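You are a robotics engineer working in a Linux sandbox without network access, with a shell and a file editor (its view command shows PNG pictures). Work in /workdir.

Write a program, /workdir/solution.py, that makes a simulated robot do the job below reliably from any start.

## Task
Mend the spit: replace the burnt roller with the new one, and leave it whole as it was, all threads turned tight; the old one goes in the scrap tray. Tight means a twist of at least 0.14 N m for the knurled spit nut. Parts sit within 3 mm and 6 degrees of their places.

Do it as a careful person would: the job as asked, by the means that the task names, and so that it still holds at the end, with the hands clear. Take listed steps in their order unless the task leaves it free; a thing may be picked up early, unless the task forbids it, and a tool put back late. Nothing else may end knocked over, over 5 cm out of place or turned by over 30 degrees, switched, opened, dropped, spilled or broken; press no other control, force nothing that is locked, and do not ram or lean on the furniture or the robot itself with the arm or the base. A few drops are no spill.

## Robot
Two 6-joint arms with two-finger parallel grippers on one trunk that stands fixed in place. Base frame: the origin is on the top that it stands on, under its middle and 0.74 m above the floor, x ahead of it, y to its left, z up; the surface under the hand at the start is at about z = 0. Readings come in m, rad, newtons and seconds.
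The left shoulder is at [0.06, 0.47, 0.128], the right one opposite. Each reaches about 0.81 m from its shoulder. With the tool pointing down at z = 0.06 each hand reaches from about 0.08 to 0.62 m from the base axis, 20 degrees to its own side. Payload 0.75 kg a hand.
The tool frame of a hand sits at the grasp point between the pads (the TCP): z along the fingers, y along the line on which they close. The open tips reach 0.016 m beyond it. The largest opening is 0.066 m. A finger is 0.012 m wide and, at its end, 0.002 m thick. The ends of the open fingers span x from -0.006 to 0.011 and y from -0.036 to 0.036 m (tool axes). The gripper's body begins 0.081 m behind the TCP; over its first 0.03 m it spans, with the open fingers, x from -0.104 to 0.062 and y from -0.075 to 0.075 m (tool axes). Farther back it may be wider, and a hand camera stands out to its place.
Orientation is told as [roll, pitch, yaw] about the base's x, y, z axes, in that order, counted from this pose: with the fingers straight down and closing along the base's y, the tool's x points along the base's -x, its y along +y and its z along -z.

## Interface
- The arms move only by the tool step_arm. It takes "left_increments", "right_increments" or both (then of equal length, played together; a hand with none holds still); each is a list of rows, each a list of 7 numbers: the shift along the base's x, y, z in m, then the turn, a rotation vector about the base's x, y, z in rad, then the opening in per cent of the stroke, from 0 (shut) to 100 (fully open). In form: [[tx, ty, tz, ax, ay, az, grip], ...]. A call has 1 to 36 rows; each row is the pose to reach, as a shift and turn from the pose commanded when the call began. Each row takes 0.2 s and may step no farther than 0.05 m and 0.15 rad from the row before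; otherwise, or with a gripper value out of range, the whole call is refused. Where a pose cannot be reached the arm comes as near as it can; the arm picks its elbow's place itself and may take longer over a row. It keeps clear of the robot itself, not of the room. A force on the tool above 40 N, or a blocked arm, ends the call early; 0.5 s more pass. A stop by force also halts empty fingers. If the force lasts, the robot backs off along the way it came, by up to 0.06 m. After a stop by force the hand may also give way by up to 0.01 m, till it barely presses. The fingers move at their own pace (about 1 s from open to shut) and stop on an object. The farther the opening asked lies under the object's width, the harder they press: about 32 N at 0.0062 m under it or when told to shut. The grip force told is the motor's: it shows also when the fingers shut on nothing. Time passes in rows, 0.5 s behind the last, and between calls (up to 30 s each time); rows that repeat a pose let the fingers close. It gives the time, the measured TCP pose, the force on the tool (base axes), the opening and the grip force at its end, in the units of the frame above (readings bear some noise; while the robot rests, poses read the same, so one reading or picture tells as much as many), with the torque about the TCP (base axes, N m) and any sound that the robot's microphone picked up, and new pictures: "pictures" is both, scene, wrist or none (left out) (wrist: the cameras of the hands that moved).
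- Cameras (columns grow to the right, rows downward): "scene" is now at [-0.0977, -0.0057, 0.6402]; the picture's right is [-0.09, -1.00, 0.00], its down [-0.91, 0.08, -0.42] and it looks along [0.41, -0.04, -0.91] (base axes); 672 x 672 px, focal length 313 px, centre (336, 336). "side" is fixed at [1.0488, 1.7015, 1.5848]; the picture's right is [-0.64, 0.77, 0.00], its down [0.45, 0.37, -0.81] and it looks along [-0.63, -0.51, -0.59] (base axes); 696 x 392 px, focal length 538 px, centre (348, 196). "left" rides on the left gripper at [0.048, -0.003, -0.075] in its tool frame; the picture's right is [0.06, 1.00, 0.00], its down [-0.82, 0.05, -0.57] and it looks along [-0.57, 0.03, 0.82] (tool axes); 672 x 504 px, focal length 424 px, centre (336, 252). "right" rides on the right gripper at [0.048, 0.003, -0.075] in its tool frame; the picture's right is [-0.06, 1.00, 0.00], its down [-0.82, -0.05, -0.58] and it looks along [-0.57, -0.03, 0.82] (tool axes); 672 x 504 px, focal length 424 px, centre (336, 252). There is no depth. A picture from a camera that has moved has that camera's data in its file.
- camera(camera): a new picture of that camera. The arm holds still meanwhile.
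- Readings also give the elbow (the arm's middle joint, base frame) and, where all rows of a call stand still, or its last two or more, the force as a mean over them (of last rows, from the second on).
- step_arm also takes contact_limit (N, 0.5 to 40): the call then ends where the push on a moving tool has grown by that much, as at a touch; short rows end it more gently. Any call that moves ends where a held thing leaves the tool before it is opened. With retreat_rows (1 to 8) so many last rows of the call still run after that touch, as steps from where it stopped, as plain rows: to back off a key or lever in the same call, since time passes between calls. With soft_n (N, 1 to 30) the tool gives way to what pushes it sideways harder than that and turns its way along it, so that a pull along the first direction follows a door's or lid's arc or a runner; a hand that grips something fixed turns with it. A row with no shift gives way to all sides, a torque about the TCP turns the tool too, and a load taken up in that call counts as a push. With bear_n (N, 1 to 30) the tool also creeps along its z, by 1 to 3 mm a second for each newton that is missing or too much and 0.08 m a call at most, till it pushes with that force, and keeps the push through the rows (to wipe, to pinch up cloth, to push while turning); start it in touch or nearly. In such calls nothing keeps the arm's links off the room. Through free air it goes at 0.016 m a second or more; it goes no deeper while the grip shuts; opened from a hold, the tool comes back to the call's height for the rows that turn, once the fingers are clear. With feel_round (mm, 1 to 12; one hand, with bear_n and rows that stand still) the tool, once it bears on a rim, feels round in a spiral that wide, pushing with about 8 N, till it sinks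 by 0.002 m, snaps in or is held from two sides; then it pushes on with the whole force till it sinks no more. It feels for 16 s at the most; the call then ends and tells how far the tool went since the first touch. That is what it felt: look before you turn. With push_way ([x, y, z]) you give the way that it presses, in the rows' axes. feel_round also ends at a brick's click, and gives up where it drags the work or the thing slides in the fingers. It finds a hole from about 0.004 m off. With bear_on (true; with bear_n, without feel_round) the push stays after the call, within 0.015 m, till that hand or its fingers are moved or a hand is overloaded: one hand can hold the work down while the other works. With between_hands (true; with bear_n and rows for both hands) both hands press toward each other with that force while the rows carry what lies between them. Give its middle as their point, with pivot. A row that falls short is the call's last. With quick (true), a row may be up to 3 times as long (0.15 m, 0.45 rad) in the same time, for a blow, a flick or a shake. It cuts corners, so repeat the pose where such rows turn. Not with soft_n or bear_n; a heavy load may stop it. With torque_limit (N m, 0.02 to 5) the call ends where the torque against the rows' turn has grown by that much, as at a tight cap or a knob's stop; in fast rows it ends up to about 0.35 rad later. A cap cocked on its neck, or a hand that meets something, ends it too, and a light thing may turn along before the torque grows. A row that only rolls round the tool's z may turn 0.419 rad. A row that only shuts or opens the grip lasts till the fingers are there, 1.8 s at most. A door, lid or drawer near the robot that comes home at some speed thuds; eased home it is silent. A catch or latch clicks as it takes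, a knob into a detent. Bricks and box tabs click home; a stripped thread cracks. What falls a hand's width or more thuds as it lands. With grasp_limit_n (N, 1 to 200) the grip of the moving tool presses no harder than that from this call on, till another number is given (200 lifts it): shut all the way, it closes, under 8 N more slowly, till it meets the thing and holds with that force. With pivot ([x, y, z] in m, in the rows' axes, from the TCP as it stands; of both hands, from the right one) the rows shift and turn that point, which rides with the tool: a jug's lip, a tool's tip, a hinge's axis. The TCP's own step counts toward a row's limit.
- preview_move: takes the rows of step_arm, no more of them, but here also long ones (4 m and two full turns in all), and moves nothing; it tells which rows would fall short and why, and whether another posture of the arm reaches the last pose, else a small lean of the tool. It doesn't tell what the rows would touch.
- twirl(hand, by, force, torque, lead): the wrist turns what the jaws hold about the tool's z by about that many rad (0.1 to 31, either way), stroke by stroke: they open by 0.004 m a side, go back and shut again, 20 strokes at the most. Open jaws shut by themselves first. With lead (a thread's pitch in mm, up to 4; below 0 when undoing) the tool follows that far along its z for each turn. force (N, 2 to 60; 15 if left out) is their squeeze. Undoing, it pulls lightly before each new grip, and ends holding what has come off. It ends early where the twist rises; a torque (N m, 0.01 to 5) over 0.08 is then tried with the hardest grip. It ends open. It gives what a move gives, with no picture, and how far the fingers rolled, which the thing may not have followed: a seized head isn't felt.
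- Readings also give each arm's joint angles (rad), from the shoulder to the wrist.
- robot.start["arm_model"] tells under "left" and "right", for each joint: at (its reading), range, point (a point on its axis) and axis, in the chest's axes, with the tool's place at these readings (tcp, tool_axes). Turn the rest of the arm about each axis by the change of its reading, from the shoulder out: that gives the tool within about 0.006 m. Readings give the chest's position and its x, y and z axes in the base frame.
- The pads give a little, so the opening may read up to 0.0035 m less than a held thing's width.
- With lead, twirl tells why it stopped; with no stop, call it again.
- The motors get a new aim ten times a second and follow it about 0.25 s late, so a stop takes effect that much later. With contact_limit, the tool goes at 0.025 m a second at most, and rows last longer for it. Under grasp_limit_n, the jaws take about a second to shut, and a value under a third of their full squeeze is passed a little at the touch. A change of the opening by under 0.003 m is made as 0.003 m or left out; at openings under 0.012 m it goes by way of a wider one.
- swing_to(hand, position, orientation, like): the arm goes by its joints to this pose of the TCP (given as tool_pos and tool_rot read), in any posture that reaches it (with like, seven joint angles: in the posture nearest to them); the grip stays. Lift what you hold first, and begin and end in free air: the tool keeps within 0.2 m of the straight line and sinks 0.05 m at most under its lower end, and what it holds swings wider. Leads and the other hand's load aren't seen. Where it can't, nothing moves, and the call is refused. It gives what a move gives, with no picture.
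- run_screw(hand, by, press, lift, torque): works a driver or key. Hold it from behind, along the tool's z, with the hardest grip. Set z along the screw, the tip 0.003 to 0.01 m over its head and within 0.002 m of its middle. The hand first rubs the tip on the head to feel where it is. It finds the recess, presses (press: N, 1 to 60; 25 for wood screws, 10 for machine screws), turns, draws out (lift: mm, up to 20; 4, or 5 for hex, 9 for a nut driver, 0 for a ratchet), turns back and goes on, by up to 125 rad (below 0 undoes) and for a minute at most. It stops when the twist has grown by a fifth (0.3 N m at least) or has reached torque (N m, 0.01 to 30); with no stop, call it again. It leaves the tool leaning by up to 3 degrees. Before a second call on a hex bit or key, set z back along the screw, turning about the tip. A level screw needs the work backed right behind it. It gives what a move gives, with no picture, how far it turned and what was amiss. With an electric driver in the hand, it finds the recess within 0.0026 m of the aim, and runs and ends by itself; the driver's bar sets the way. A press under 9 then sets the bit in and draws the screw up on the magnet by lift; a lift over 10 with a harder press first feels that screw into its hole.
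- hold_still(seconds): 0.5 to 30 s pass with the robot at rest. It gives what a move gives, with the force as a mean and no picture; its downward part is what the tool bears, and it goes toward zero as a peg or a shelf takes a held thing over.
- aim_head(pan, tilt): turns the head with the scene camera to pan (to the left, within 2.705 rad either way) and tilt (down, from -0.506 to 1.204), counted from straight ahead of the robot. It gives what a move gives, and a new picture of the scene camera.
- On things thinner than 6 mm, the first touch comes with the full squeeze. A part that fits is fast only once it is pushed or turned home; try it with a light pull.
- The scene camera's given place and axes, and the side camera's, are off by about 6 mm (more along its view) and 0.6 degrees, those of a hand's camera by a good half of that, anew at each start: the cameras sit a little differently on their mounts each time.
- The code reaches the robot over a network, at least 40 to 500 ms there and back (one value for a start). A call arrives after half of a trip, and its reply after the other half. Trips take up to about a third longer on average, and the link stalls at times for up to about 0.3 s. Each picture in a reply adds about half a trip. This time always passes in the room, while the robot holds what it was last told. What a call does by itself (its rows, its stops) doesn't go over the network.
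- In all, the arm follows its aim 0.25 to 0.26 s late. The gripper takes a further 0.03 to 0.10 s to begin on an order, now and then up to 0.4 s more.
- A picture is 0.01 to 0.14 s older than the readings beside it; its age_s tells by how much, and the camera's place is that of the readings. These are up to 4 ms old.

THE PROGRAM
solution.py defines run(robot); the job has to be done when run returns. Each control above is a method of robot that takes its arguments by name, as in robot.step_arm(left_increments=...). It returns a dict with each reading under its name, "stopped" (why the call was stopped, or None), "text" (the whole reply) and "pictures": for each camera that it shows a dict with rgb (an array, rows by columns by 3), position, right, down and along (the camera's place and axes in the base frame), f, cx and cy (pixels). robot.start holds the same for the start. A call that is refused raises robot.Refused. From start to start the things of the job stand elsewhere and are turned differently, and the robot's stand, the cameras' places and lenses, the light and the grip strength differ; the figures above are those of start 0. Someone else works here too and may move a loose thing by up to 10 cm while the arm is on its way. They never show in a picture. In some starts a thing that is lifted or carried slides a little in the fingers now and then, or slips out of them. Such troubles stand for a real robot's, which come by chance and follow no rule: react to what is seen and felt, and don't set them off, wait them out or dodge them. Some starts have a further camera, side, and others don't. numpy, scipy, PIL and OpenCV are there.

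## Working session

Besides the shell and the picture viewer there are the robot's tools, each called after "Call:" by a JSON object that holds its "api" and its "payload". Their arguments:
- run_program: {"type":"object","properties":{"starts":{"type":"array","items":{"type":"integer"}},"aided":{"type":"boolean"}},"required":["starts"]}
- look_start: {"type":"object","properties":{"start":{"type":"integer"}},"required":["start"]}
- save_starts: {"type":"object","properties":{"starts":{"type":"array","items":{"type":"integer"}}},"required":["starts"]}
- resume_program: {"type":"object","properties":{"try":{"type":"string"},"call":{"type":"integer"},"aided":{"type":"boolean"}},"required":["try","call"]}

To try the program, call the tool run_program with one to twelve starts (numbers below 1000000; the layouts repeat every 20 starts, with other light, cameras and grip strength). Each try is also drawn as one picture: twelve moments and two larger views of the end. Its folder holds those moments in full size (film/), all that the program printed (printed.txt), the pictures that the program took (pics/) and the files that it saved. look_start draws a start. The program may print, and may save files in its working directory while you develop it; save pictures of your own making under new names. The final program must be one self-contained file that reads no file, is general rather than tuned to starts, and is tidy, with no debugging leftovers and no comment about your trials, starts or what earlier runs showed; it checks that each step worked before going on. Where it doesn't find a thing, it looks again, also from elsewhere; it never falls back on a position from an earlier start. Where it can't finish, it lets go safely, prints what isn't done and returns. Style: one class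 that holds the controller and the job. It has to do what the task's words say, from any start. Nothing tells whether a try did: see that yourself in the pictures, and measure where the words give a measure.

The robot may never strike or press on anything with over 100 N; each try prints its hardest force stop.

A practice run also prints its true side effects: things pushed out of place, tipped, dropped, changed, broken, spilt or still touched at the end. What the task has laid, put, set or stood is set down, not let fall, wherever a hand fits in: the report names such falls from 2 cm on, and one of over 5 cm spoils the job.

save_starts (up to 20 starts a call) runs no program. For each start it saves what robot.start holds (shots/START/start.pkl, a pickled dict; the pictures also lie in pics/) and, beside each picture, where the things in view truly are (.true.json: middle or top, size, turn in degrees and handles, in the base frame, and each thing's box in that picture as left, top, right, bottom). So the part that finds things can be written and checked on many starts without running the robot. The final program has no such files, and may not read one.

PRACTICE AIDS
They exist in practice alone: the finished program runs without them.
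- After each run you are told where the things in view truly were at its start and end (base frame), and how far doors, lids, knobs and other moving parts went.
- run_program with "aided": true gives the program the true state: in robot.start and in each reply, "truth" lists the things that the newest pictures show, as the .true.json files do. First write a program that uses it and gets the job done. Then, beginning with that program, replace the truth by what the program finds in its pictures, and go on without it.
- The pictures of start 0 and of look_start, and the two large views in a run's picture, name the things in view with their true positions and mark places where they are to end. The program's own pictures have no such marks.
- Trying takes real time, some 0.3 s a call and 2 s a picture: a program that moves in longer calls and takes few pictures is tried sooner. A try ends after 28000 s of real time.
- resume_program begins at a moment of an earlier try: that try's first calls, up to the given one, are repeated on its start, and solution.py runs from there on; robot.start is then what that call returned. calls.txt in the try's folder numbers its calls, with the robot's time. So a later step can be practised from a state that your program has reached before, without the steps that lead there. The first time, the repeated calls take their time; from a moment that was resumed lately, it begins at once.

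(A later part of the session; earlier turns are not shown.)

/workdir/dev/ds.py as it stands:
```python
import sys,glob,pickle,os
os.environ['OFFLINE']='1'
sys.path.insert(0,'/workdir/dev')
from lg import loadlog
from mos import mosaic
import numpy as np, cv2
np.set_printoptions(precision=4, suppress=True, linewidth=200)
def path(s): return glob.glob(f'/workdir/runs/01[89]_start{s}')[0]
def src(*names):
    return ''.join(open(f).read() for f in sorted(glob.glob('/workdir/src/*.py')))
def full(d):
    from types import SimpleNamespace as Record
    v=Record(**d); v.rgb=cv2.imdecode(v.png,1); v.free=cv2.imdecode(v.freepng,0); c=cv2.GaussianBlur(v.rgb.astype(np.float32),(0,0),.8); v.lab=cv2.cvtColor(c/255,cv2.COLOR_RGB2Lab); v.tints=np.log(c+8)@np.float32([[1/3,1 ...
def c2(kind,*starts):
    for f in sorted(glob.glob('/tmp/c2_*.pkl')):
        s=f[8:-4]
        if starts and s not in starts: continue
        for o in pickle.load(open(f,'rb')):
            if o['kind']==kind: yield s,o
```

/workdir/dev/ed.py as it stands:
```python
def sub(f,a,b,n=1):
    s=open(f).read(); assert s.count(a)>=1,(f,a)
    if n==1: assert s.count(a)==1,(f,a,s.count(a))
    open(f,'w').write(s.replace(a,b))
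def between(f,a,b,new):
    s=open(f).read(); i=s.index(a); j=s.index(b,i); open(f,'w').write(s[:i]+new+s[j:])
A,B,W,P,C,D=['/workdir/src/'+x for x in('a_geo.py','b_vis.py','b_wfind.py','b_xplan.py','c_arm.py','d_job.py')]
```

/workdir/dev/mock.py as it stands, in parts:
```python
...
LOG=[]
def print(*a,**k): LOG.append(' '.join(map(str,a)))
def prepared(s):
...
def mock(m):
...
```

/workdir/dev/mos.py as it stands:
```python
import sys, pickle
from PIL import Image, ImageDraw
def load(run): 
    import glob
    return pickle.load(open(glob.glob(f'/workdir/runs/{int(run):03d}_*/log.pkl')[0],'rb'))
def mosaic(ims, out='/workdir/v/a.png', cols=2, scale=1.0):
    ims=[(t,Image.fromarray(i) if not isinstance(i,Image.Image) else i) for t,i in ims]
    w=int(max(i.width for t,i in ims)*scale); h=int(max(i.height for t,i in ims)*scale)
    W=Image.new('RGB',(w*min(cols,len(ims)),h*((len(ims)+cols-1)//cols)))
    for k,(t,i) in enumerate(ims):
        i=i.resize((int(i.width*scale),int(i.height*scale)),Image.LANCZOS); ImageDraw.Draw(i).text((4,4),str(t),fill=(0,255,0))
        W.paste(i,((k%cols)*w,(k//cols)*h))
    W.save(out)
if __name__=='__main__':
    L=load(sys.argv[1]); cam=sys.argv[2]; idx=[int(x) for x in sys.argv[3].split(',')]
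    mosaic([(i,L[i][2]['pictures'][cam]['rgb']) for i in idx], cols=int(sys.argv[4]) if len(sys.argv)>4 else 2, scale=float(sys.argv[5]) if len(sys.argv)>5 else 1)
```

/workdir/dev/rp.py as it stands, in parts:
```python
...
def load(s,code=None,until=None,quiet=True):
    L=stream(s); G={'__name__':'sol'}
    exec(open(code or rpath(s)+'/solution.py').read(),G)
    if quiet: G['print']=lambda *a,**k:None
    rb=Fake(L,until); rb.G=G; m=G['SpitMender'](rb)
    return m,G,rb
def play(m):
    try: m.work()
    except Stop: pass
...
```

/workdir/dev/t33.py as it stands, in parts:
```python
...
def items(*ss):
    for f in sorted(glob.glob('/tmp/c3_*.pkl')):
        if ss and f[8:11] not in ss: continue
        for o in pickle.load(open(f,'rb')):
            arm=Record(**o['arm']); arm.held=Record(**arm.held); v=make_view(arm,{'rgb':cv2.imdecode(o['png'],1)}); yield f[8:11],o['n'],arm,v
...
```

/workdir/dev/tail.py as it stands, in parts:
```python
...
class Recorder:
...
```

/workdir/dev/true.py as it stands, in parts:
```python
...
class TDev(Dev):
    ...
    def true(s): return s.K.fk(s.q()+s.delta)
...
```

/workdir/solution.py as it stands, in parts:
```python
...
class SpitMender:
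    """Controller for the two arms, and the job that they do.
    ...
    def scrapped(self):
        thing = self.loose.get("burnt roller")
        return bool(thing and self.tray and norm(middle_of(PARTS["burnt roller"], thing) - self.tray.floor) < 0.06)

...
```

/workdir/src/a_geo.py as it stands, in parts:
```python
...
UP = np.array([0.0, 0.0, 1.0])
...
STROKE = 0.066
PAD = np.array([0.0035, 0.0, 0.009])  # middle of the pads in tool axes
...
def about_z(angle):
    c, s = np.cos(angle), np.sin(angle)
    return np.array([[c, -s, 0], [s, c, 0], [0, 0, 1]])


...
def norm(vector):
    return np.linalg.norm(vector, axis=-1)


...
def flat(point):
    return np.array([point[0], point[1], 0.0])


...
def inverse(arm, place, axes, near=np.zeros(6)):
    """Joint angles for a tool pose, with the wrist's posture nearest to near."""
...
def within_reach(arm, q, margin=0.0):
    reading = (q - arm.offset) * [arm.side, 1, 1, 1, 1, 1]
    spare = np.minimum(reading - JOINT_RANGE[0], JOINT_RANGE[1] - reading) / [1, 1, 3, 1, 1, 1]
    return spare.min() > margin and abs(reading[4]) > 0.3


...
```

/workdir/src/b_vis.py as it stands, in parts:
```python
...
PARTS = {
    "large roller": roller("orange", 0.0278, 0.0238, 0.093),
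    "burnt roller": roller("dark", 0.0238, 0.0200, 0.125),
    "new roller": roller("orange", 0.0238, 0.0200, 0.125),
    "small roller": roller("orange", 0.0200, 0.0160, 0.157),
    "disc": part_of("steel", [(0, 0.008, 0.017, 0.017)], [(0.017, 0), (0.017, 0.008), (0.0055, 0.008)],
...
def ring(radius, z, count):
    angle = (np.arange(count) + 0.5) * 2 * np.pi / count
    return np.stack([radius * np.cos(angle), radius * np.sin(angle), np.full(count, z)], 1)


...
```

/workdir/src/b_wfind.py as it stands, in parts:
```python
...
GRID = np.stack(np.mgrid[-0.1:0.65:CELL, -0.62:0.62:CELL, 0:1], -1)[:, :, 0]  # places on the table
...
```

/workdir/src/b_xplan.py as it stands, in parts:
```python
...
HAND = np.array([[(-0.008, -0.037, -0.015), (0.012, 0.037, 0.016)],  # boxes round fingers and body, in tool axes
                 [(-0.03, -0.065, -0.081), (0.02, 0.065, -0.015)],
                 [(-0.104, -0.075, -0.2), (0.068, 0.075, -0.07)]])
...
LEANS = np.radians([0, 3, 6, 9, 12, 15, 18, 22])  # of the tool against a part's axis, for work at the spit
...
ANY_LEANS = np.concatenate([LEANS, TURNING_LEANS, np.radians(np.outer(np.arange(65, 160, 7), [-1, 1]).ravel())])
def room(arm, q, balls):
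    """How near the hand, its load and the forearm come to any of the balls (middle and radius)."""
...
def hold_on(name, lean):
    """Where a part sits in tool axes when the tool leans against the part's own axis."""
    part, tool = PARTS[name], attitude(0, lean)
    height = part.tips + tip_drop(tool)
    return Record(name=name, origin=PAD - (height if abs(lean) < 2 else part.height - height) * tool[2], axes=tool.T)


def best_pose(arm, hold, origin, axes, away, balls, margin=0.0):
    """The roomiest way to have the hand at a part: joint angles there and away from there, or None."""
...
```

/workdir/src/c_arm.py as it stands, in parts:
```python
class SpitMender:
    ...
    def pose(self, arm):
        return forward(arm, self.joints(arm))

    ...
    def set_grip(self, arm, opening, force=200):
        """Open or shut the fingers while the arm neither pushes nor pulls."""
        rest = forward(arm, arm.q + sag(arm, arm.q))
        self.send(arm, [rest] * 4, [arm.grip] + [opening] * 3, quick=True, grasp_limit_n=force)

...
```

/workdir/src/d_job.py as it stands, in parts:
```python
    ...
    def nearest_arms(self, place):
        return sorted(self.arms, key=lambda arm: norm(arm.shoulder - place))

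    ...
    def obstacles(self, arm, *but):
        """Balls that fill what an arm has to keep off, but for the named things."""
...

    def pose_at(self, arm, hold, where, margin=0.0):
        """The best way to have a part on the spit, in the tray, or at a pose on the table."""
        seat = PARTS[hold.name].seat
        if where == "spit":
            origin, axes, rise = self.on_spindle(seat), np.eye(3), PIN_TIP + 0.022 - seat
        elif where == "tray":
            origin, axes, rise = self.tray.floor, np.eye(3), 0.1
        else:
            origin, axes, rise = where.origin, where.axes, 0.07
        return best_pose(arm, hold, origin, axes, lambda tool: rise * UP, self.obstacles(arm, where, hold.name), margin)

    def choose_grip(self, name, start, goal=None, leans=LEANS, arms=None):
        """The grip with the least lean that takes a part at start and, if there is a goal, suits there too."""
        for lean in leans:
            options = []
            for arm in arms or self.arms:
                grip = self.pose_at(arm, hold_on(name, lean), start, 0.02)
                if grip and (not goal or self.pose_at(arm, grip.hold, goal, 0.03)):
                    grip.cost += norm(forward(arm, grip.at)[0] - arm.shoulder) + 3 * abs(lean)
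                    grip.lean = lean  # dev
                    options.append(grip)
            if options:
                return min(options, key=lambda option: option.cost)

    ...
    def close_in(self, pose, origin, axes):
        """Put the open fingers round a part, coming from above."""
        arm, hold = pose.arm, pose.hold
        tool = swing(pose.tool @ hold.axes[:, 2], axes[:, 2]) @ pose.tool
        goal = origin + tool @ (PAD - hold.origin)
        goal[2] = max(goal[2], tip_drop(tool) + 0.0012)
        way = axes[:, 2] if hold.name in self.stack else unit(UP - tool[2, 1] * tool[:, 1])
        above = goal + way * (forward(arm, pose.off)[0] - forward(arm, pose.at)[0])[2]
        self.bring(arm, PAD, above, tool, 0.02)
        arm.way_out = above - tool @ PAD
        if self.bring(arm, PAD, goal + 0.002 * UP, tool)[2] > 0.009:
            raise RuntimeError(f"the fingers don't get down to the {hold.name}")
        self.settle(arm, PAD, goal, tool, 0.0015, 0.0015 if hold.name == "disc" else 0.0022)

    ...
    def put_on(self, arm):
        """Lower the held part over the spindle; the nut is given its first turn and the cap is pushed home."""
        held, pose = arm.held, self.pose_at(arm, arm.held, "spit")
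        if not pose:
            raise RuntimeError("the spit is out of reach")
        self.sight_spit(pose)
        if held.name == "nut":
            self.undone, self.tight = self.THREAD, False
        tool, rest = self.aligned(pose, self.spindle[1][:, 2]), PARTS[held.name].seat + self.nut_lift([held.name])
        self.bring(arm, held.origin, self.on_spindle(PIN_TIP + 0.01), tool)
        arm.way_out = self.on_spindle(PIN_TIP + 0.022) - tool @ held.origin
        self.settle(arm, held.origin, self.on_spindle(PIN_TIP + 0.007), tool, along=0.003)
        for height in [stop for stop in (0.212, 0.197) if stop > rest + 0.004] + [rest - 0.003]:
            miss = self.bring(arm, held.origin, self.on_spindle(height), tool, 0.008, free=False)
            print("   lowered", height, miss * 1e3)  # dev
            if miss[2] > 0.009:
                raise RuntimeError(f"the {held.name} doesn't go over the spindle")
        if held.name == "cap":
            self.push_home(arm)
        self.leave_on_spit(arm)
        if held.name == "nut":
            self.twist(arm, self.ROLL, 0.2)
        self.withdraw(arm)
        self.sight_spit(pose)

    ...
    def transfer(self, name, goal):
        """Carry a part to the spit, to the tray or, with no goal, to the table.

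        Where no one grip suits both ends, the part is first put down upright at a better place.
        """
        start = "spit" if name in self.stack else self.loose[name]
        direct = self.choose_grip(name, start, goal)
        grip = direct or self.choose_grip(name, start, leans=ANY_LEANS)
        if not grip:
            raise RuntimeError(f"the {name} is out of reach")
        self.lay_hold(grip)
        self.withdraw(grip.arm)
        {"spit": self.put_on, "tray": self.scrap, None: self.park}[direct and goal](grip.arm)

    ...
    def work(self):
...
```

```bash
cd /workdir && show(){ grep -v "miss\|twist" runs/027_start$1/dbg.txt | awk -F'[][ ]' -v a=$2 -v b=$3 '$2>=a && $2<=b' | cut -c1-180; echo; }; show 228 192 240; show 229 148 195; grep -c . runs/027_start237/dbg.txt; grep -E "disc|END" runs/027_start237/dbg.txt | cut -c1-150;  for f in runs/027*_start*/dbg.txt; do awk -v f=$(basename $(dirname $f)) '/STEP transfer \(.disc., None/ && !d {on=1} on&&/  grip disc/{g=$5" "$6} on&&/miss/{m=$0} on&&/grasp disc/{w=$5; sub(/.*miss/,"",m); mm=m} on&&/held disc/{s=$0; sub(/.*held disc/,"",s); print f,g,w,mm,s; on=0; d=1}' $f | cut -c1-140; done
```

```text
[196 452]    grasp nut 0.0
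[196 452] Setback: the fingers haven't got the nut
[198 456] STEP transfer ('nut', 'spit')
[198 456]    grip nut right 0.0 [ 0.7   0.54  1.5  -0.    1.1   1.48]
[199 458]    part nut 0.0 1.0 [ 421.29 -155.8     0.19] [0.8  8.61 0.  ] [-0.  0.  1.]
[199 458] Setback: the nut isn't as it was
[199 458] STEP locate ('nut',)
[203 472]    cand [ 0.48 -0.16  0.  ] [0.61 0.57 0.56 0.12] [0.97 0.97 0.94 0.86] [-0.  0.  1.] 18
[207 489]    ways up {0: 148, 20: 0, 80: -9, 100: -26, 180: 68}
[207 489]    part nut 0.97 1.0 [ 483.59 -165.48    2.97] [-0.   -0.02  1.  ]
[207 489] STEP transfer ('nut', 'spit')
[207 489]    grip nut right 22.0 [ 0.59  0.48  1.65  0.14  0.63 -0.29]
[208 493]    part nut 0.94 1.0 [ 483.73 -165.39    2.39] [ 0.14  0.09 -0.57] [-0.   -0.01  1.  ]
[211 499]    grasp nut 0.027
[213 506]    held nut 0.79 [ 6.24 -0.08 20.55] [-0.9  -0.08 -0.5 ] [0.06 0.58 0.  ]
[213 506]    spindle 0.91 0.55 [73, 12] [314.04 -63.19 225.36] [-0.47  0.27]
[216 511]    lowered 0.212 [ 0.15  0.11 -2.65]
[217 512]    lowered 0.2022 [ 0.11 -0.19  3.13]
[218 515]    !! ['stopped in row 9 (right hand): the held thing left the tool; the commanded pose is now the measured one']
[218 515] Setback: the right arm was stopped: stopped in row 9 (right hand): the held thing left the tool; the commanded pose is now the measured one
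[219 516]    anchor [ 0.21  0.79 -1.52 -0.27  2.73  0.25]
[221 520] STEP screw_tight ()
[221 520]    grip nut right 0.0 [1.   0.45 0.98 0.   1.72 1.27]
[222 522]    spindle 0.79 0.89 [92, 58] [315.21 -63.28 225.83] [-0.66  0.39]
[227 531]    spindle 0.77 0.99 [128] [314.65 -63.27 225.26] [-0.41  0.74]
[231 537]    grasp nut 0.0263
[235 548]    spindle 0.72 0.93 [102] [314.5  -63.05 225.41] [-0.47  0.62]
[236 551]    grasp nut 0.0266
[240 562]    spindle 0.72 0.93 [98] [314.41 -63.07 225.25] [-0.45  0.65]

[151 334]    grasp new roller 0.0419
[152 337]    !! ['stopped in row 5 (left hand): the held thing left the tool; the commanded pose is now the measured one']
[152 337] Setback: the new roller has left the fingers
[153 338]    anchor [0. 0. 0. 0. 0. 0.]
[155 341] STEP locate ('new roller',)
[159 357]    cand [0.12 0.26 0.  ] [0.69 0.59 0.29 0.21] [0.96 0.98 1.   0.94] [0.   0.01 1.  ] 28
[159 357]    cand [-0.04  0.36  0.  ] [ 0.24  0.2  -0.    0.  ] [] [-0.69 -0.72 -0.13] -3
[159 357]    cand [0.12 0.3  0.  ] [0.19 0.16 0.15 0.15] [] [-0.02 -0.35  0.94] 7
[163 374]    ways up {0: 202, 20: -8, 100: -46, 180: -81}
[163 374]    part new roller 0.88 1.0 [120.01 261.53  10.72] [-0.  0.  1.]
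[163 374] STEP transfer ('new roller', 'spit')
[163 374]    grip new roller left 12.0 [-1.29 -0.38  2.64 -0.    0.67  0.02]
[164 378]    part new roller 0.9 1.0 [120.06 261.27  10.97] [ 0.05 -0.27  0.25] [ 0. -0.  1.]
[167 383]    grasp new roller 0.0419
[169 389]    held new roller 0.82 [ 6.9   0.08 31.51] [-0.32  0.08 -0.48] [ 0.27  0.35 -0.03]
[169 389]    spindle 0.9 0.83 [59] [183.3  -14.43 226.34] [-0.28  0.17]
[175 396]    lowered 0.212 [-0.39 -0.25 -1.98]
[176 397]    lowered 0.197 [ 0.48 -0.33 -2.6 ]
[177 400]    lowered 0.122 [ 0.59 -2.94  9.55]
[177 400] Setback: the new roller doesn't go over the spindle
[178 402]    park [0.15 0.11 0.  ] [0. 0. 1.] [-1.22  0.21  2.01 -0.26  0.9   1.56]
[179 406]    held new roller 0.82 [ 9.46 -0.13 36.45] [ 2.56 -0.2   4.94] [0.21 2.06 0.  ]
[179 406]    shows red 0.0 0.9375
[182 410]    set down [-0.25 -0.49  3.9 ]
[185 415]    part new roller 0.89 1.0 [150.02 109.58   0.93] [0.27 0.07 0.93] [-0. -0.  1.]
[185 415] STEP transfer ('new roller', 'spit')
[185 415]    grip new roller left 12.0 [-1.22  0.22  2.   -0.26  0.91  1.55]
[186 416]    part new roller 0.9 1.0 [150.36 109.69   0.85] [ 0.34  0.11 -0.08] [-0.01 -0.    1.  ]
[189 421]    grasp new roller 0.0413
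[191 427]    held new roller 0.84 [ 7.18 -0.03 32.05] [-0.68 -0.03 -0.49] [ 0.15  0.25 -0.01]
[191 427]    spindle 0.87 0.79 [53] [183.22 -14.22 226.24] [-0.41  0.26]

275
[114 250] STEP transfer ('disc', None)
[114 250]    grip disc right 9.0 [ 1.28  0.09  1.53  0.12  1.41 -0.83]
[118 259]    grasp disc 0.0332
[120 264]    held disc 0.93 [ 5.99 -0.01 18.81] [-0.51 -0.01 -0.68] [ 0.39  0.25 -0.01]
[126 272]    part disc 0.79 1.0 [315.12 -79.39   1.48] [-0.8  -0.72  1.48] [-0. -0.  1.]
[211 434] STEP transfer ('disc', 'spit')
[211 434]    grip disc right 9.0 [ 0.99  0.44  1.68  0.01  0.86 -0.07]
[212 439]    part disc 0.81 1.0 [315.04 -79.98   1.88] [-0.07 -0.58  0.4 ] [-0. -0.  1.]
[216 445]    grasp disc 0.0332
[218 451]    held disc 0.93 [ 3.68 -0.12 21.34] [-0.92 -0.12  1.9 ] [ 0.46  0.8  -0.02]
[321 649] END ['large roller', 'new roller', 'small roller', 'disc', 'nut', 'cap'] True True
027_start220 right 6.0 0.0331  [-0.23  0.91 -1.4 ]  0.96 [ 4.71 -0.11 16.83] [-0.84 -0.11 -0.51] [ 0.36 -1.26 -0.01]
027_start221 left 9.0 0.0323  [ 1.47 -0.09 -1.06]  0.97 [ 3.62 -0.1  17.28] [-0.05 -0.1  -0.81] [ 0.41 -0.05 -0.01]
027_start223 left 0.0 0.0331  [-0.48  0.02 -0.78]  0.96 [ 2.67  0.01 16.14] [ 0.16  0.01 -2.68] [ 0.18  0.27 -0.  ]
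027_start226 left 12.0 0.033  [0.12 1.35 0.94]  0.98 [ 4.44  0.07 19.63] [-0.22  0.07 -0.29] [-0.68 -0.34  0.04]
027_start228 right 0.0 0.0329  [0.28 0.31 1.23]  0.92 [ 3.8  -0.14 21.4 ] [-0.1  -0.14  0.38] [ 0.39  0.32 -0.  ]
027_start229 right 0.0 0.0331  [ 0.5   0.08 -0.03]  1.0 [ 3.19  0.02 17.63] [-0.56  0.02 -0.44] [-0.75  0.15 -0.  ]
027_start231 right 0.0 0.0323  [-0.6  -0.5   0.55]  0.82 [ 2.78 -0.13 19.36] [-0.16 -0.13  0.22] [0.5  0.36 0.  ]
027_start232 right 0.0 0.0325  [-0.06  0.22 -0.57]  0.98 [ 2.96 -0.1  18.14] [-0.94 -0.1   0.11] [ 0.75 -0.05  0.  ]
027_start233 left 0.0 0.0328  [ 0.16  0.47 -0.17]  0.78 [ 2.91  0.04 18.58] [-0.33  0.04  0.88] [ 0.29  0.07 -0.  ]
027_start235 left 6.0 0.0331  [-0.07  0.47  0.02]  0.89 [ 4.27  0.   18.99] [ 0.09  0.   -0.  ] [-0.35  0.13  0.01]
027_start237 right 9.0 0.0332  [-0.79  0.93  0.08]  0.93 [ 5.99 -0.01 18.81] [-0.51 -0.01 -0.68] [ 0.39  0.25 -0.01]
027_start239 left 0.0 0.032  [-0.42 -1.31 -0.33]  0.86 [ 5.16 -0.03 18.07] [-0.49 -0.03  0.18] [ 0.1  0.1 -0. ]
```

```bash
cd /workdir && for h in 0.122 0.154 0.186 "0.202" "0.21 " 0.212 0.197; do echo -n "$h: "; cat runs/02[1-7]*/dbg.txt | grep "lowered $h" | sed -E 's/.*\[ *([-0-9.]+) +([-0-9.]+) +([-0-9.]+) *\]$/\3/' | sort -n | awk '{a[NR]=$1} END{printf "n=%d min %s med %s top ",NR,a[1],a[int(NR/2)]; for(i=NR-6;i<=NR;i++) printf "%s ",a[i]; print ""}'; done; grep -h "lowered 0.122" runs/02[67]*/dbg.txt; grep -v "twist" runs/027_start229/dbg.txt | awk -F'[][ ]' '$2>=168 && $2<=200' | cut -c1-150
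```

```text
0.122: n=47 min 1.65 med 3.24 top 4.16 4.21 4.31 5.22 5.85 7.43 9.55 
0.154: n=46 min 1.63 med 3.09 top 3.72 3.77 3.79 3.8 4.05 4.13 4.17 
0.186: n=45 min 1.54 med 3. top 3.71 3.77 3.86 3.91 4.06 4.07 5.06 
0.202: n=45 min -0.23 med 3.43 top 4.02 4.04 4.04 4.06 4.08 4.3 4.39 
0.21 : n=39 min 2.92 med 4.03 top 5.03 5.16 5.18 5.18 5.2 5.35 18.82 
0.212: n=183 min -6.16 med -1.53 top 0.72 0.77 0.9 1.04 1.11 1.13 2.27 
0.197: n=138 min -6.21 med -1.23 top 0.52 0.54 0.56 0.78 1.38 1.55 1.62 
[193 438]    lowered 0.122 [0.4  2.59 3.96]
[178 402]    lowered 0.122 [0.35 0.73 1.65]
[185 441]    lowered 0.122 [ 0.75 -0.56  1.71]
[162 367]    lowered 0.122 [-0.08 -0.36  3.72]
[169 381]    lowered 0.122 [-0.37 -1.2   2.71]
[175 378]    lowered 0.122 [-1.05  1.73  3.43]
[162 371]    lowered 0.122 [ 0.41 -0.98  2.53]
[169 359]    lowered 0.122 [-0.14  2.74  5.22]
[159 351]    lowered 0.122 [ 0.67 -0.65  3.13]
[170 378]    lowered 0.122 [0.68 1.2  2.79]
[181 412]    lowered 0.122 [-1.43  1.82  3.84]
[160 349]    lowered 0.122 [-1.35 -1.01  4.08]
[166 337]    lowered 0.122 [ 0.01 -1.27  4.21]
[175 383]    lowered 0.122 [ 0.71 -1.8   3.26]
[158 374]    lowered 0.122 [0.98 0.29 1.75]
[177 400]    lowered 0.122 [ 0.59 -2.94  9.55]
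[198 436]    lowered 0.122 [-0.05 -0.85  4.31]
[174 423]    lowered 0.122 [ 0.83 -2.33  3.42]
[222 481]    lowered 0.122 [1.32 2.15 3.23]
[147 324]    lowered 0.122 [-0.02 -0.99  2.95]
[158 348]    lowered 0.122 [-0.46 -1.05  3.44]
[194 401]    lowered 0.122 [0.49 1.02 3.87]
[167 344]    lowered 0.122 [ 0.68 -2.03  3.72]
[169 389]    held new roller 0.82 [ 6.9   0.08 31.51] [-0.32  0.08 -0.48] [ 0.27  0.35 -0.03]
[169 389]    spindle 0.9 0.83 [59] [183.3  -14.43 226.34] [-0.28  0.17]
[170 391]       miss [-0.52 -1.8  -2.93]
[171 392]       miss [ 0.44  0.71 -3.71]
[172 393]       miss [-0.22 -1.52 -5.68]
[173 394]       miss [ 0.52 -1.1  -5.99]
[175 396]    lowered 0.212 [-0.39 -0.25 -1.98]
[176 397]    lowered 0.197 [ 0.48 -0.33 -2.6 ]
[177 400]    lowered 0.122 [ 0.59 -2.94  9.55]
[177 400] Setback: the new roller doesn't go over the spindle
[178 402]    park [0.15 0.11 0.  ] [0. 0. 1.] [-1.22  0.21  2.01 -0.26  0.9   1.56]
[179 406]    held new roller 0.82 [ 9.46 -0.13 36.45] [ 2.56 -0.2   4.94] [0.21 2.06 0.  ]
[179 406]    shows red 0.0 0.9375
[182 410]    set down [-0.25 -0.49  3.9 ]
[185 415]    part new roller 0.89 1.0 [150.02 109.58   0.93] [0.27 0.07 0.93] [-0. -0.  1.]
[185 415] STEP transfer ('new roller', 'spit')
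[185 415]    grip new roller left 12.0 [-1.22  0.22  2.   -0.26  0.91  1.55]
[186 416]    part new roller 0.9 1.0 [150.36 109.69   0.85] [ 0.34  0.11 -0.08] [-0.01 -0.    1.  ]
[188 419]       miss [ 1.02 -0.09  2.06]
[189 421]    grasp new roller 0.0413
[191 427]    held new roller 0.84 [ 7.18 -0.03 32.05] [-0.68 -0.03 -0.49] [ 0.15  0.25 -0.01]
[191 427]    spindle 0.87 0.79 [53] [183.22 -14.22 226.24] [-0.41  0.26]
[192 428]       miss [-1.02 -0.54 -1.56]
[193 429]       miss [ 0.01  0.24 -3.55]
[194 430]       miss [-0.21 -0.74 -3.97]
[195 431]       miss [ 0.15 -0.19 -1.44]
[196 432]    lowered 0.212 [ 0.54 -0.16 -2.01]
[197 434]    lowered 0.197 [ 0.42 -0.09 -1.1 ]
[198 436]    lowered 0.122 [-0.05 -0.85  4.31]
```

```bash
cd /workdir && grep -h "!!" runs/027*/dbg.txt | sed -E 's/^\[[0-9 ]+\] +//; s/[0-9]+(\.[0-9]+)?/N/g' | sort | uniq -c | sort -rn | cut -c1-230; cd dev && python - <<'E'
from ed import *
sub(D,'''            if miss[2] > 0.009:
                raise RuntimeError(f"the {held.name} doesn't go over the spindle")''','''            if miss[2] > (0.016 if height < 0.18 else 0.009):  # a roller that is nearly down slides the rest
                raise RuntimeError(f"the {held.name} doesn't go over the spindle")''')
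E
cd ..; for s in 226 231 232 220; do echo == $s; grep -E "Setback|thud|  part |STEP locate|left the tool" runs/027_start$s/dbg.txt | grep -B1 -A3 Setback | cut -c1-150; done
```

```text
     12 !! ['stopped in row N (right hand): the torque grew by the amount asked; the commanded pose is now the measured one']
     12 !! ['stopped in row N (left hand): the torque grew by the amount asked; the commanded pose is now the measured one']
     12 !! ['heard: snap']
     12 !! ['heard: pop']
      4 !! ['stopped in row N (left hand): the held thing left the tool; the commanded pose is now the measured one']
      3 !! ['stopped in row N (right hand): the held thing left the tool; the commanded pose is now the measured one']
      1 !! ['heard: thud', 'stopped in row N (left hand): the held thing left the tool; the commanded pose is now the measured one']
== 226
[105 242]    !! ['heard: thud', 'stopped in row 8 (left hand): the held thing left the tool; the commanded pose is now the measured one']
[105 242] Setback: the nut has left the fingers
[107 245] STEP locate ('nut',)
[115 270]    part nut 0.95 1.0 [118.48 233.64   1.91] [-0.    0.02  1.  ]
[127 295]    part disc 0.88 0.83 [260.97 139.96   1.19] [-0.25  0.14  1.19] [-0. -0.  1.]
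[132 308]    !! ['stopped in row 7 (left hand): the held thing left the tool; the commanded pose is now the measured one']
[132 308] Setback: the small roller has left the fingers
[135 312] STEP locate ('small roller',)
[148 335]    part small roller 0.92 1.0 [285.89 369.87   0.32] [-0.18  0.44  0.32] [-0.  0.  1.]
[160 359]    part burnt roller 0.95 1.0 [355.84 221.91   3.86] [ 0.04  0.05 -0.14] [-0.  0.  1.]
== 231
[145 355]    !! ['stopped in row 9 (left hand): the held thing left the tool; the commanded pose is now the measured one']
[145 355] Setback: the burnt roller has left the fingers
[148 360] STEP locate ('burnt roller',)
[164 401]    part burnt roller 0.92 1.0 [342.71 187.18   4.44] [-0.06  0.14  0.44] [ 0. -0.  1.]
[165 403]    part new roller 0.92 1.0 [217.95 321.93  10.96] [ 0.05 -0.33  0.35] [-0. -0.  1.]
--
[184 447]    !! ['stopped in row 5 (right hand): the held thing left the tool; the commanded pose is now the measured one']
[184 447] Setback: the small roller has left the fingers
[187 451] STEP locate ('small roller',)
[195 486]    part small roller 0.9 1.0 [ 249.18 -226.38   -0.06] [ 0. -0.  1.]
[196 492]    part small roller 0.84 1.0 [ 249.37 -226.     -0.36] [ 0.19  0.38 -0.3 ] [0. 0. 1.]
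== 232
[150 317]    !! ['stopped in row 5 (left hand): the held thing left the tool; the commanded pose is now the measured one']
[150 317] Setback: the burnt roller has left the fingers
[153 321] STEP locate ('burnt roller',)
[162 353]    part burnt roller 0.92 1.0 [292.45  -7.63  -1.38] [-0. -0.  1.]
[164 362]    part burnt roller 0.95 1.0 [291.22  -4.64  -0.72] [-1.24  2.98  0.65] [0. 0. 1.]
--
[195 414]    !! ['stopped in row 5 (right hand): the held thing left the tool; the commanded pose is now the measured one']
[195 414] Setback: the new roller has left the fingers
[198 418] STEP locate ('new roller',)
[207 452]    part new roller 0.95 1.0 [228.38  91.64   1.05] [-0.01  0.    1.  ]
[209 461]    part new roller 0.9 1.0 [231.91  89.7   -0.76] [ 3.53 -1.94 -1.81] [-0.01  0.01  1.  ]
--
[322 671]    part cap 0.91 1.0 [ 254.14 -190.55    0.1 ] [-0.74 -0.58  0.02] [-0.  0.  1.]
[325 676] Setback: the fingers haven't got the cap
[328 681]    part cap 0.0 1.0 [ 248.15 -201.31    0.08] [ -5.99 -10.76  -0.01] [-0.  0.  1.]
[328 681] Setback: the cap isn't as it was
[328 681] STEP locate ('cap',)
[336 713]    part cap 0.91 1.0 [ 156.52 -202.92   -0.23] [ 0.01 -0.    1.  ]
[337 720]    part cap 0.88 1.0 [ 158.2  -203.71   -0.13] [ 1.67 -0.79  0.1 ] [-0.01  0.    1.  ]
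== 220
[185 422]    part small roller 0.91 1.0 [ 215.36 -199.66    0.46] [ 0.57 -0.06  0.09] [ 0. -0.  1.]
[189 429] Setback: the fingers haven't got the small roller
[192 434]    part small roller 0.03 1.0 [ 227.56 -187.39    0.51] [12.2  12.27  0.06] [ 0. -0.  1.]
[192 434] Setback: the small roller isn't as it was
[192 434] STEP locate ('small roller',)
[200 471]    part small roller 0.9 1.0 [ 245.82 -132.1    -0.74] [ 0.01 -0.    1.  ]
[201 476]    part small roller 0.93 1.0 [ 246.92 -130.73   -0.35] [1.1  1.36 0.39] [ 0.01 -0.    1.  ]
```

```bash
cd /workdir/dev && cat > t50.py <<'E'
from mock import *
H0=HAND.copy()
def graspable(m,name,p,leans=np.radians([0,12,22,33,47,57,-12,-22,-35,-45]),yaws=24,margin=.02,narrow=0,need=.002,but=(),rise=.07):
    HAND[:]=H0
    if narrow: HAND[:2,:,1]-=np.sign(HAND[:2,:,1])*max(0,(STROKE-2*PARTS[name].radius-narrow)/2)
    try:
      for arm in m.nearest_arms(p):
        if norm(p-arm.shoulder)>.72: continue
        balls=m.obstacles(arm,name,*but)
        for lean in leans:
            hold=hold_on(name,lean)
            for yaw in np.arange(yaws)*2*np.pi/yaws:
                tool=about_z(yaw)@hold.axes.T; place=p-tool@hold.origin
                at=inverse(arm,place,tool)
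                if not within_reach(arm,at,margin): continue
                off=inverse(arm,place+rise*UP,tool)
                if within_reach(arm,off,margin) and room(arm,at,balls)>need and room(arm,off,balls)>need and place[2] + (HAND[0] * tool[2]).min(0).sum() > -0.006: return True
      return False
    finally: HAND[:]=H0
tot=np.zeros(9)
for s in range(int(sys.argv[1]),int(sys.argv[2])):
    LOG.clear(); m=prepared(s); st=mock(m); res=[]
    orig=m.transfer
    def transfer(name,goal):
        if name in m.loose and goal=='spit':
            p0=flat(m.loose[name].origin)
            for r,c in((.04,6),(.065,8),(.09,10)):
                for p in p0+ring(r,0,c):
                    l=np.abs((p-m.spindle[0])@m.spindle[1])[:2]
                    if norm(np.maximum(l-.07,0))<PARTS[name].radius or norm(flat(p-m.tray.floor))<.07+PARTS[name].radius: continue
                    if any(norm(flat(t.origin-p))<PARTS[k].radius+PARTS[name].radius+.005 for k,t in m.loose.items() if k!=name): continue
                    if m.bare.reshape(-1)[norm(GRID-p).argmin()]==0 and name!='new roller': continue
                    if not graspable(m,name,p):
                        L=ANY_LEANS[:24]
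                        r_=[graspable(m,name,p,L),graspable(m,name,p,L,72,0),graspable(m,name,p,L,narrow=.016),graspable(m,name,p,L,72,0,.016),graspable(m,name,p,L,need=-.003),
                           graspable(m,name,p,L,but=list(m.loose)),graspable(m,name,p,L,but=['fixtures']),graspable(m,name,p,L,but=['tray'])]
                        tot[:]+=r_+[1]; builtins.print(s,name,p[:2].round(2),l.round(2),''.join('.X'[not x] for x in r_),flush=True)
        orig(name,goal)
    m.transfer=transfer; m.work()
builtins.print(tot)
E
(python t50.py 100 110 > /tmp/a.txt 2>&1) & (python t50.py 110 120 > /tmp/b.txt 2>&1); wait; cat /tmp/a.txt /tmp/b.txt
```

```text
100 new roller [0.17 0.1 ] [0.19 0.04] XXXX.XX.
100 nut [ 0.14 -0.19] [0.09 0.03] X....XXX
100 nut [ 0.11 -0.18] [0.09 0.  ] XXXXXXXX
102 small roller [ 0.34 -0.02] [0.11 0.11] X....X.X
102 small roller [0.32 0.01] [0.08 0.12] XXXXXX.X
102 cap [0.16 0.15] [0.13 0.14] XXXXXX.X
102 cap [0.13 0.17] [0.17 0.14] XXXXXX.X
102 cap [0.11 0.2 ] [0.21 0.14] XXXXXX.X
102 cap [0.07 0.16] [0.21 0.09] X.X..X.X
102 cap [0.19 0.11] [0.09 0.12] X.X..X.X
102 cap [0.08 0.21] [0.24 0.13] XXXXXX.X
102 cap [0.04 0.11] [0.2  0.03] X....X.X
102 cap [0.13 0.04] [0.1  0.03] XXXXXXXX
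102 cap [0.22 0.11] [0.07 0.13] XXXXXX.X
103 cap [0.26 0.14] [0.12 0.01] ........
103 cap [0.15 0.09] [0.03 0.09] XX..XXXX
104 new roller [0.3  0.28] [0.11 0.27] X.X..XX.
104 new roller [0.21 0.16] [0.02 0.16] XXXX.XX.
104 cap [0.24 0.11] [0.04 0.1 ] X.X..XX.
105 cap [ 0.23 -0.09] [0.04 0.08] XXX..XXX
106 nut [0.29 0.16] [0.16 0.05] XXX..XX.
107 disc [0.35 0.14] [0.09 0.05] XXXX.XX.
107 cap [0.07 0.24] [0.18 0.17] XXXX.X.X
107 cap [0.16 0.12] [0.1  0.04] X....XXX
108 nut [ 0.4  -0.11] [0.09 0.02] XXXXXX.X
108 nut [ 0.42 -0.08] [0.1  0.01] XXXXXX.X
108 cap [ 0.23 -0.07] [0.08 0.03] X.X.XXXX
[ 1. 10.  6. 13. 15.  1. 14.  7. 27.]
112 new roller [0.26 0.12] [0.2  0.04] XXXX.XX.
113 small roller [0.38 0.15] [0.18 0.09] XXXX.XX.
113 small roller [0.35 0.15] [0.17 0.07] XXXXXXX.
113 cap [0.09 0.23] [0.1  0.19] XXXX.X.X
113 cap [0.1  0.28] [0.14 0.21] ........
113 cap [0.07 0.18] [0.04 0.19] X....X.X
113 cap [0.16 0.11] [0.03 0.08] XXXXXXXX
114 new roller [0.32 0.1 ] [0.24 0.13] XXXX.XX.
114 nut [ 0.16 -0.19] [0.08 0.04] X.X..XXX
115 disc [0.09 0.23] [0.03 0.13] X....X.X
116 small roller [0.32 0.21] [0.1  0.14] XXXXXXX.
116 nut [0.1  0.24] [0.1  0.08] XXXXXX.X
118 new roller [0.  0.1] [0.09 0.24] XXXXXX.X
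118 new roller [0.04 0.05] [0.08 0.18] XXXXXX.X
118 new roller [0.19 0.1 ] [0.21 0.1 ] XXXX.XX.
118 disc [ 0.11 -0.23] [0.09 0.05] X.X.XXXX
118 disc [ 0.09 -0.23] [0.11 0.03] XX...XXX
119 nut [0.29 0.09] [0.1  0.03] XXXX.XX.
119 nut [0.26 0.09] [0.09 0.  ] ........
119 cap [0.15 0.09] [0.02 0.08] XXXXXXXX
119 cap [0.24 0.13] [0.1  0.03] XXXX.XX.
119 cap [0.12 0.08] [0.01 0.1 ] XXXXXXXX
[ 2.  6.  5.  7. 13.  2.  8. 10. 22.]
```

```bash
cd /workdir/dev && python - <<'E'
from ed import *
sub(D,'''    def pose_at(self, arm, hold, where, margin=0.0):''','''    def pose_at(self, arm, hold, where, margin=0.0, pinch=0.0):''')
sub(D,'''        return best_pose(arm, hold, origin, axes, lambda tool: rise * UP, self.obstacles(arm, where, hold.name), margin)
''','''        balls = self.obstacles(arm, where, hold.name) - [0, 0, 0, pinch]
        return best_pose(arm, hold, origin, axes, lambda tool: rise * UP, balls, margin)
''')
sub(D,'''    def choose_grip(self, name, start, goal=None, leans=LEANS, arms=None):
        """The grip with the least lean that takes a part at start and, if there is a goal, suits there too."""
''','''    def choose_grip(self, name, start, goal=None, leans=LEANS, arms=None, pinch=0.0):
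        """The grip with the least lean that takes a part at start and, if there is a goal, suits there too.

        With a pinch the hand may come that much nearer to other things, as its fingers will be opened less.
        """
''')
sub(D,'''start, 0.02)
                if grip and''','''start, 0.02, pinch)
                if grip and''')
sub(D,'''                    grip.lean = lean  # dev
''','''                    grip.cramped = pinch > 0
                    grip.lean = lean  # dev
''')
sub(D,'''        arm.way_out = above - tool @ PAD
''','''        arm.way_out = above - tool @ PAD
        if pose.cramped:
            self.set_grip(arm, 100 * min(2 * PARTS[hold.name].radius + 0.014, STROKE) / STROKE)
''')
sub(D,'''        grip = direct or self.choose_grip(name, start, leans=ANY_LEANS)
''','''        others = (self.choose_grip(name, start, leans=ANY_LEANS, pinch=pinch) for pinch in (0, 0.003, 0.006))
        grip = direct or next(filter(None, others), None)
''')
E
sed -i 's/\bpinch=/nearer=/g; s/, pinch)/, nearer)/; s/0, pinch\]/0, nearer]/; s/= pinch > 0/= nearer > 0/; s/=pinch) for pinch in/=nearer) for nearer in/; s/With a pinch the hand may come that much nearer to other things, as its fingers will be opened less./In a cramped place the hand may come nearer to other things by so much, and its fingers are opened less./' ../src/d_job.py; grep -n "pinch\|nearer" ../src/*.py; head -n 11 t42.py > t42b.py; sed -i '/^builtins/d; /^g=/d' t42b.py; python t42.py 2>&1 | sed -n 1,32p | cut -c1-200; cat tail_drill.py
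```

```text
../src/c_arm.py:12:    SQUEEZE = {"cap": 200, "disc": 16}  # N; pads pressed harder into the disc would pinch the roller under it as well
../src/d_job.py:210:    def pose_at(self, arm, hold, where, margin=0.0, nearer=0.0):
../src/d_job.py:219:        balls = self.obstacles(arm, where, hold.name) - [0, 0, 0, nearer]
../src/d_job.py:222:    def choose_grip(self, name, start, goal=None, leans=LEANS, arms=None, nearer=0.0):
../src/d_job.py:225:        In a cramped place the hand may come nearer to other things by so much, and its fingers are opened less.
../src/d_job.py:230:                grip = self.pose_at(arm, hold_on(name, lean), start, 0.02, nearer)
../src/d_job.py:233:                    grip.cramped = nearer > 0
../src/d_job.py:532:        others = (self.choose_grip(name, start, leans=ANY_LEANS, nearer=nearer) for nearer in (0, 0.003, 0.006))
69.40006052069806 [-0.0869 -0.0198  0.0026]
None
None
STEP transfer ('disc', 'spit')
   grip disc right -12.0 [ 1.29 -0.08  2.45  0.11  0.55  2.77]
   park [ 0.16 -0.25  0.  ] [0. 0. 1.] [ 0.96 -0.05  2.42  0.26  0.85  1.04]
   set down [0. 0. 0.]
STEP transfer ('disc', 'spit')
   grip disc right 6.0 [ 1.11 -0.14  2.51  0.07  0.68 -0.52]
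   lowered 0.212 [-0.0001 -0.0003  0.0012]
   lowered 0.197 [-0.     -0.0002  0.0011]
   lowered 0.186 [-0.     -0.0001  0.001 ]
STEP transfer ('nut', 'spit')
   grip nut right 6.0 [ 0.92  0.09  2.22  0.06  0.74 -0.43]
   lowered 0.212 [-0.0001 -0.0003  0.0012]
   lowered 0.2022 [-0.     -0.0002  0.0011]
STEP screw_tight ()
   grip nut right 6.0 [ 1.32  0.04  1.56  0.09  1.49 -1.04]
STEP transfer ('cap', 'spit')
   grip cap right 6.0 [ 0.99  0.37  1.79  0.01  0.88 -0.07]
   lowered 0.21 [-0.0001 -0.0003  0.0012]
The spit is mended.
namespace(t=218.99999999999994, pics=22, calls=107, minroom=(np.float64(-0.013), "STEP transfer ('disc', 'spit')", 'right', array([ 0.14, -0.09,  0.26])), reach=0)
Traceback (most recent call last):
  File "/workdir/dev/t42.py", line 12, in <module>
    name='disc'; th=m.loose[name]; arm=m.arms[1]
                    ~~~~~~~^^^^^^
KeyError: 'disc'

MAX_SETBACKS=30
Plain=SpitMender
class SpitMender(Plain):
    """drop the cap and the nut again and again, and stand them up"""
    left=None
    def let_fall(s,arm):
        s.send(arm,[arm.aim]*3,[min(100,arm.width/.00066+18)]*3,quick=True); s.robot.hold_still(seconds=1); s.lose(arm)
    def take_readings(s,r):
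        if r.get('truth'): s.truth=r['truth']
        Plain.take_readings(s,r)
    def examine(s,name):
        try: Plain.examine(s,name)
        finally: print('   TRUTH',[{k:v for k,v in t.items() if k!='box'} for t in getattr(s,'truth',[]) if name.split()[0] in t['name']])
    def drop(s,name):
        mode=s.left[name].pop(0); print('DROP',name,mode); builtins.print('DROP',name,mode)
        if mode=='move':
            t=s.loose[name]; t.origin=t.origin+.05*unit(flat(t.origin-s.spindle[0])); return s.transfer(name,None)
        grip=s.choose_grip(name,s.loose[name]); s.lay_hold(grip); arm=grip.arm; s.withdraw(arm); rng=np.random.default_rng(CLOCK[0])
        for h,tilt in {'tilt':[(.04,1.25),(.055,1.25),(.07,1.0)],'high':[(.22,0.),(.2,.3)],'mid':[(.1,.3)]}[mode]:
            for spot in rng.permutation(s.free_spots(arm,.045)[:25]):
                for yaw in rng.permutation(8)*np.pi/4:
                    rest=Record(origin=spot+h*UP,axes=about_z(yaw)@about_y(tilt)); pose=s.pose_at(arm,arm.held,rest,0.02)
                    if pose:
                        s.travel(arm,pose.off); arm.way_out=forward(arm,pose.off)[0]; s.bring(arm,np.zeros(3),*forward(arm,pose.at)); s.let_fall(arm)
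        print('no drop place')
    def next_step(s):
        step=Plain.next_step(s)
        if s.left is None: s.left={'cap':['move','tilt','high','mid'],'nut':['move','tilt','high']}; s.tries=0
        if step[0].__name__ in('survey','locate','examine','locate_tray','locate_spit'):
            s.tries+=1
            if step[0].__name__=='locate' and s.tries>8: return None
            return step
        for name in('cap','nut'):
            t=s.loose.get(name)
            if t and (t.axes[2,2]<.9 or not s.choose_grip(name,t)):
                s.tries+=1
                return (s.transfer,name,'spit') if s.tries<16 else None
            if t and s.left[name]:
                print('UPRIGHT',name,s.tries); builtins.print('UPRIGHT',name,s.tries); s.tries=0
                return s.drop,name
        return None if 'nut' in s.loose else step
    def work(s):
        for count in range(120):
            try:
                s.clear_hands(); step=s.next_step()
                if not step: print('FINISH',s.tries); builtins.print('FINISH',s.tries,s.left); return
                print("STEP", step[0].__name__, step[1:]); step[0](*step[1:])
            except (RuntimeError,s.robot.Refused) as trouble:
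                print("Setback:",trouble)
                if 'no free place' in str(trouble): return
```

```bash
cd /workdir/dev && cat > mkresume.py <<'E'
"""mkresume.py start call: dev solution that carries on from a replayed state"""
from rp import *
import base64,zlib
s,n=sys.argv[1],int(sys.argv[2])
m,G,rb=load(s,until=n); play(m)
state={k:v for k,v in vars(m).items() if k!='robot'}
blob=base64.b64encode(zlib.compress(pickle.dumps(state))).decode()
text=''.join(open(f).read() for f in sorted(glob.glob('/workdir/src/*.py')))+open('/workdir/dev/tail.py').read()
text+=f'''
import base64,zlib
def run(robot):
    m=SpitMender.__new__(SpitMender); vars(m).update(pickle.loads(zlib.decompress(base64.b64decode("{blob}")))); m.robot=Recorder(robot)
    try: m.work()
    except Exception:
        print(traceback.format_exc()); builtins.print(traceback.format_exc()[-300:])
    print('END',m.stack,m.tight,m.scrapped())
'''
open('/workdir/solution.py','w').write(text); print(len(text),rb.n,m.loose.keys(),m.loose['disc'])
E
python mkresume.py 200 229; tail -3 ../runs/026_start200/calls.txt | cut -c1-150
```

```text
99635 229 dict_keys(['cap', 'nut', 'burnt roller', 'disc']) namespace(origin=array([ 0.13, -0.19,  0.  ]), axes=array([[ 1.  , -0.  , -0.  ],
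       [-0.  ,  1.  , -0.02],
       [ 0.  ,  0.02,  1.  ]]), doubt=0.5)
227 520.4 s step_arm
228 525.0 s step_arm
229 527.4 s step_arm
```

Call:
{"api": "resume_program", "payload": {"try": "026_start200", "call": 229}}

```text
start 200: the program ran to its end; ended at 782 s after 118 calls; force stops 0; side effects: none; picture: runs/028_start200/film.png
truly, at the start (base frame, m): spit stand middle [0.141, -0.096, 0.03], turned 69.0 degrees; spit spindle middle [0.141, -0.096, 0.121], turned 69.0 degrees; large roller middle [0.141, -0.096, 0.109], turned 69.0 degrees; new roller middle [0.124, 0.163, 0.026], turned 50.0 degrees; small roller middle [0.141, -0.096, 0.173], turned 69.0 degrees; end disc middle [0.141, -0.096, 0.193], turned 69.0 degrees; knurled spit nut middle [0.141, -0.096, 0.205], turned 69.0 degrees; spit end cap middle [0.141, -0.096, 0.225], turned 69.0 degrees; burnt roller middle [0.141, -0.096, 0.141], turned 69.0 degrees; cone spit scrap top [0.27, 0.128, 0.004], turned 51.0 degrees
truly, at the end (base frame, m): spit stand middle [0.141, -0.096, 0.03], turned 69.0 degrees; spit spindle middle [0.141, -0.096, 0.121], turned 66.0 degrees; large roller middle [0.141, -0.096, 0.109], turned 67.0 degrees; new roller middle [0.142, -0.096, 0.141], turned 136.0 degrees; small roller middle [0.141, -0.096, 0.173], turned 40.0 degrees; end disc middle [0.141, -0.096, 0.193], turned 113.0 degrees; knurled spit nut middle [0.141, -0.096, 0.205], turned 144.0 degrees; spit end cap middle [0.141, -0.096, 0.225], turned 64.0 degrees; burnt roller middle [0.27, 0.131, 0.02], turned -17.0 degrees; cone spit scrap top [0.27, 0.128, 0.004], turned 51.0 degrees
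```

```bash
cd /workdir && python - <<'E'
import json,glob
for f in sorted(glob.glob('shots/*/pics/*scene.true.json')+glob.glob('shots/*/*scene.true.json'))[:20]:
    T=json.load(open(f)); T=T if isinstance(T,list) else T.get('things',T)
    print(f[6:10],[(t['name'],t.get('size')) for t in T if 'scrap' in t['name']])
E
```

```text
0/pi [('cone spit scrap', [0.144, 0.114])]
1/pi [('cone spit scrap', [0.144, 0.114]), ('scrap tray', [0.15, 0.12, 0.035])]
10/p [('cone spit scrap', [0.144, 0.114])]
11/p [('cone spit scrap', [0.144, 0.114]), ('scrap tray', [0.15, 0.12, 0.035])]
12/p [('cone spit scrap', [0.144, 0.114])]
13/p [('cone spit scrap', [0.144, 0.114]), ('scrap tray', [0.15, 0.12, 0.035])]
14/p []
15/p [('cone spit scrap', [0.144, 0.114]), ('scrap tray', [0.15, 0.12, 0.035])]
16/p [('cone spit scrap', [0.144, 0.114]), ('scrap tray', [0.15, 0.12, 0.035])]
17/p [('cone spit scrap', [0.144, 0.114]), ('scrap tray', [0.15, 0.12, 0.035])]
18/p []
19/p [('cone spit scrap', [0.144, 0.114]), ('scrap tray', [0.15, 0.12, 0.035])]
2/pi [('cone spit scrap', [0.144, 0.114]), ('scrap tray', [0.15, 0.12, 0.035])]
3/pi [('cone spit scrap', [0.144, 0.114]), ('scrap tray', [0.15, 0.12, 0.035])]
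4/pi [('cone spit scrap', [0.144, 0.114]), ('scrap tray', [0.15, 0.12, 0.035])]
5/pi [('cone spit scrap', [0.144, 0.114]), ('scrap tray', [0.15, 0.12, 0.035])]
6/pi [('cone spit scrap', [0.144, 0.114]), ('scrap tray', [0.15, 0.12, 0.035])]
7/pi [('cone spit scrap', [0.144, 0.114]), ('scrap tray', [0.15, 0.12, 0.035])]
8/pi [('cone spit scrap', [0.144, 0.114]), ('scrap tray', [0.15, 0.12, 0.035])]
9/pi [('cone spit scrap', [0.144, 0.114]), ('scrap tray', [0.15, 0.12, 0.035])]
```

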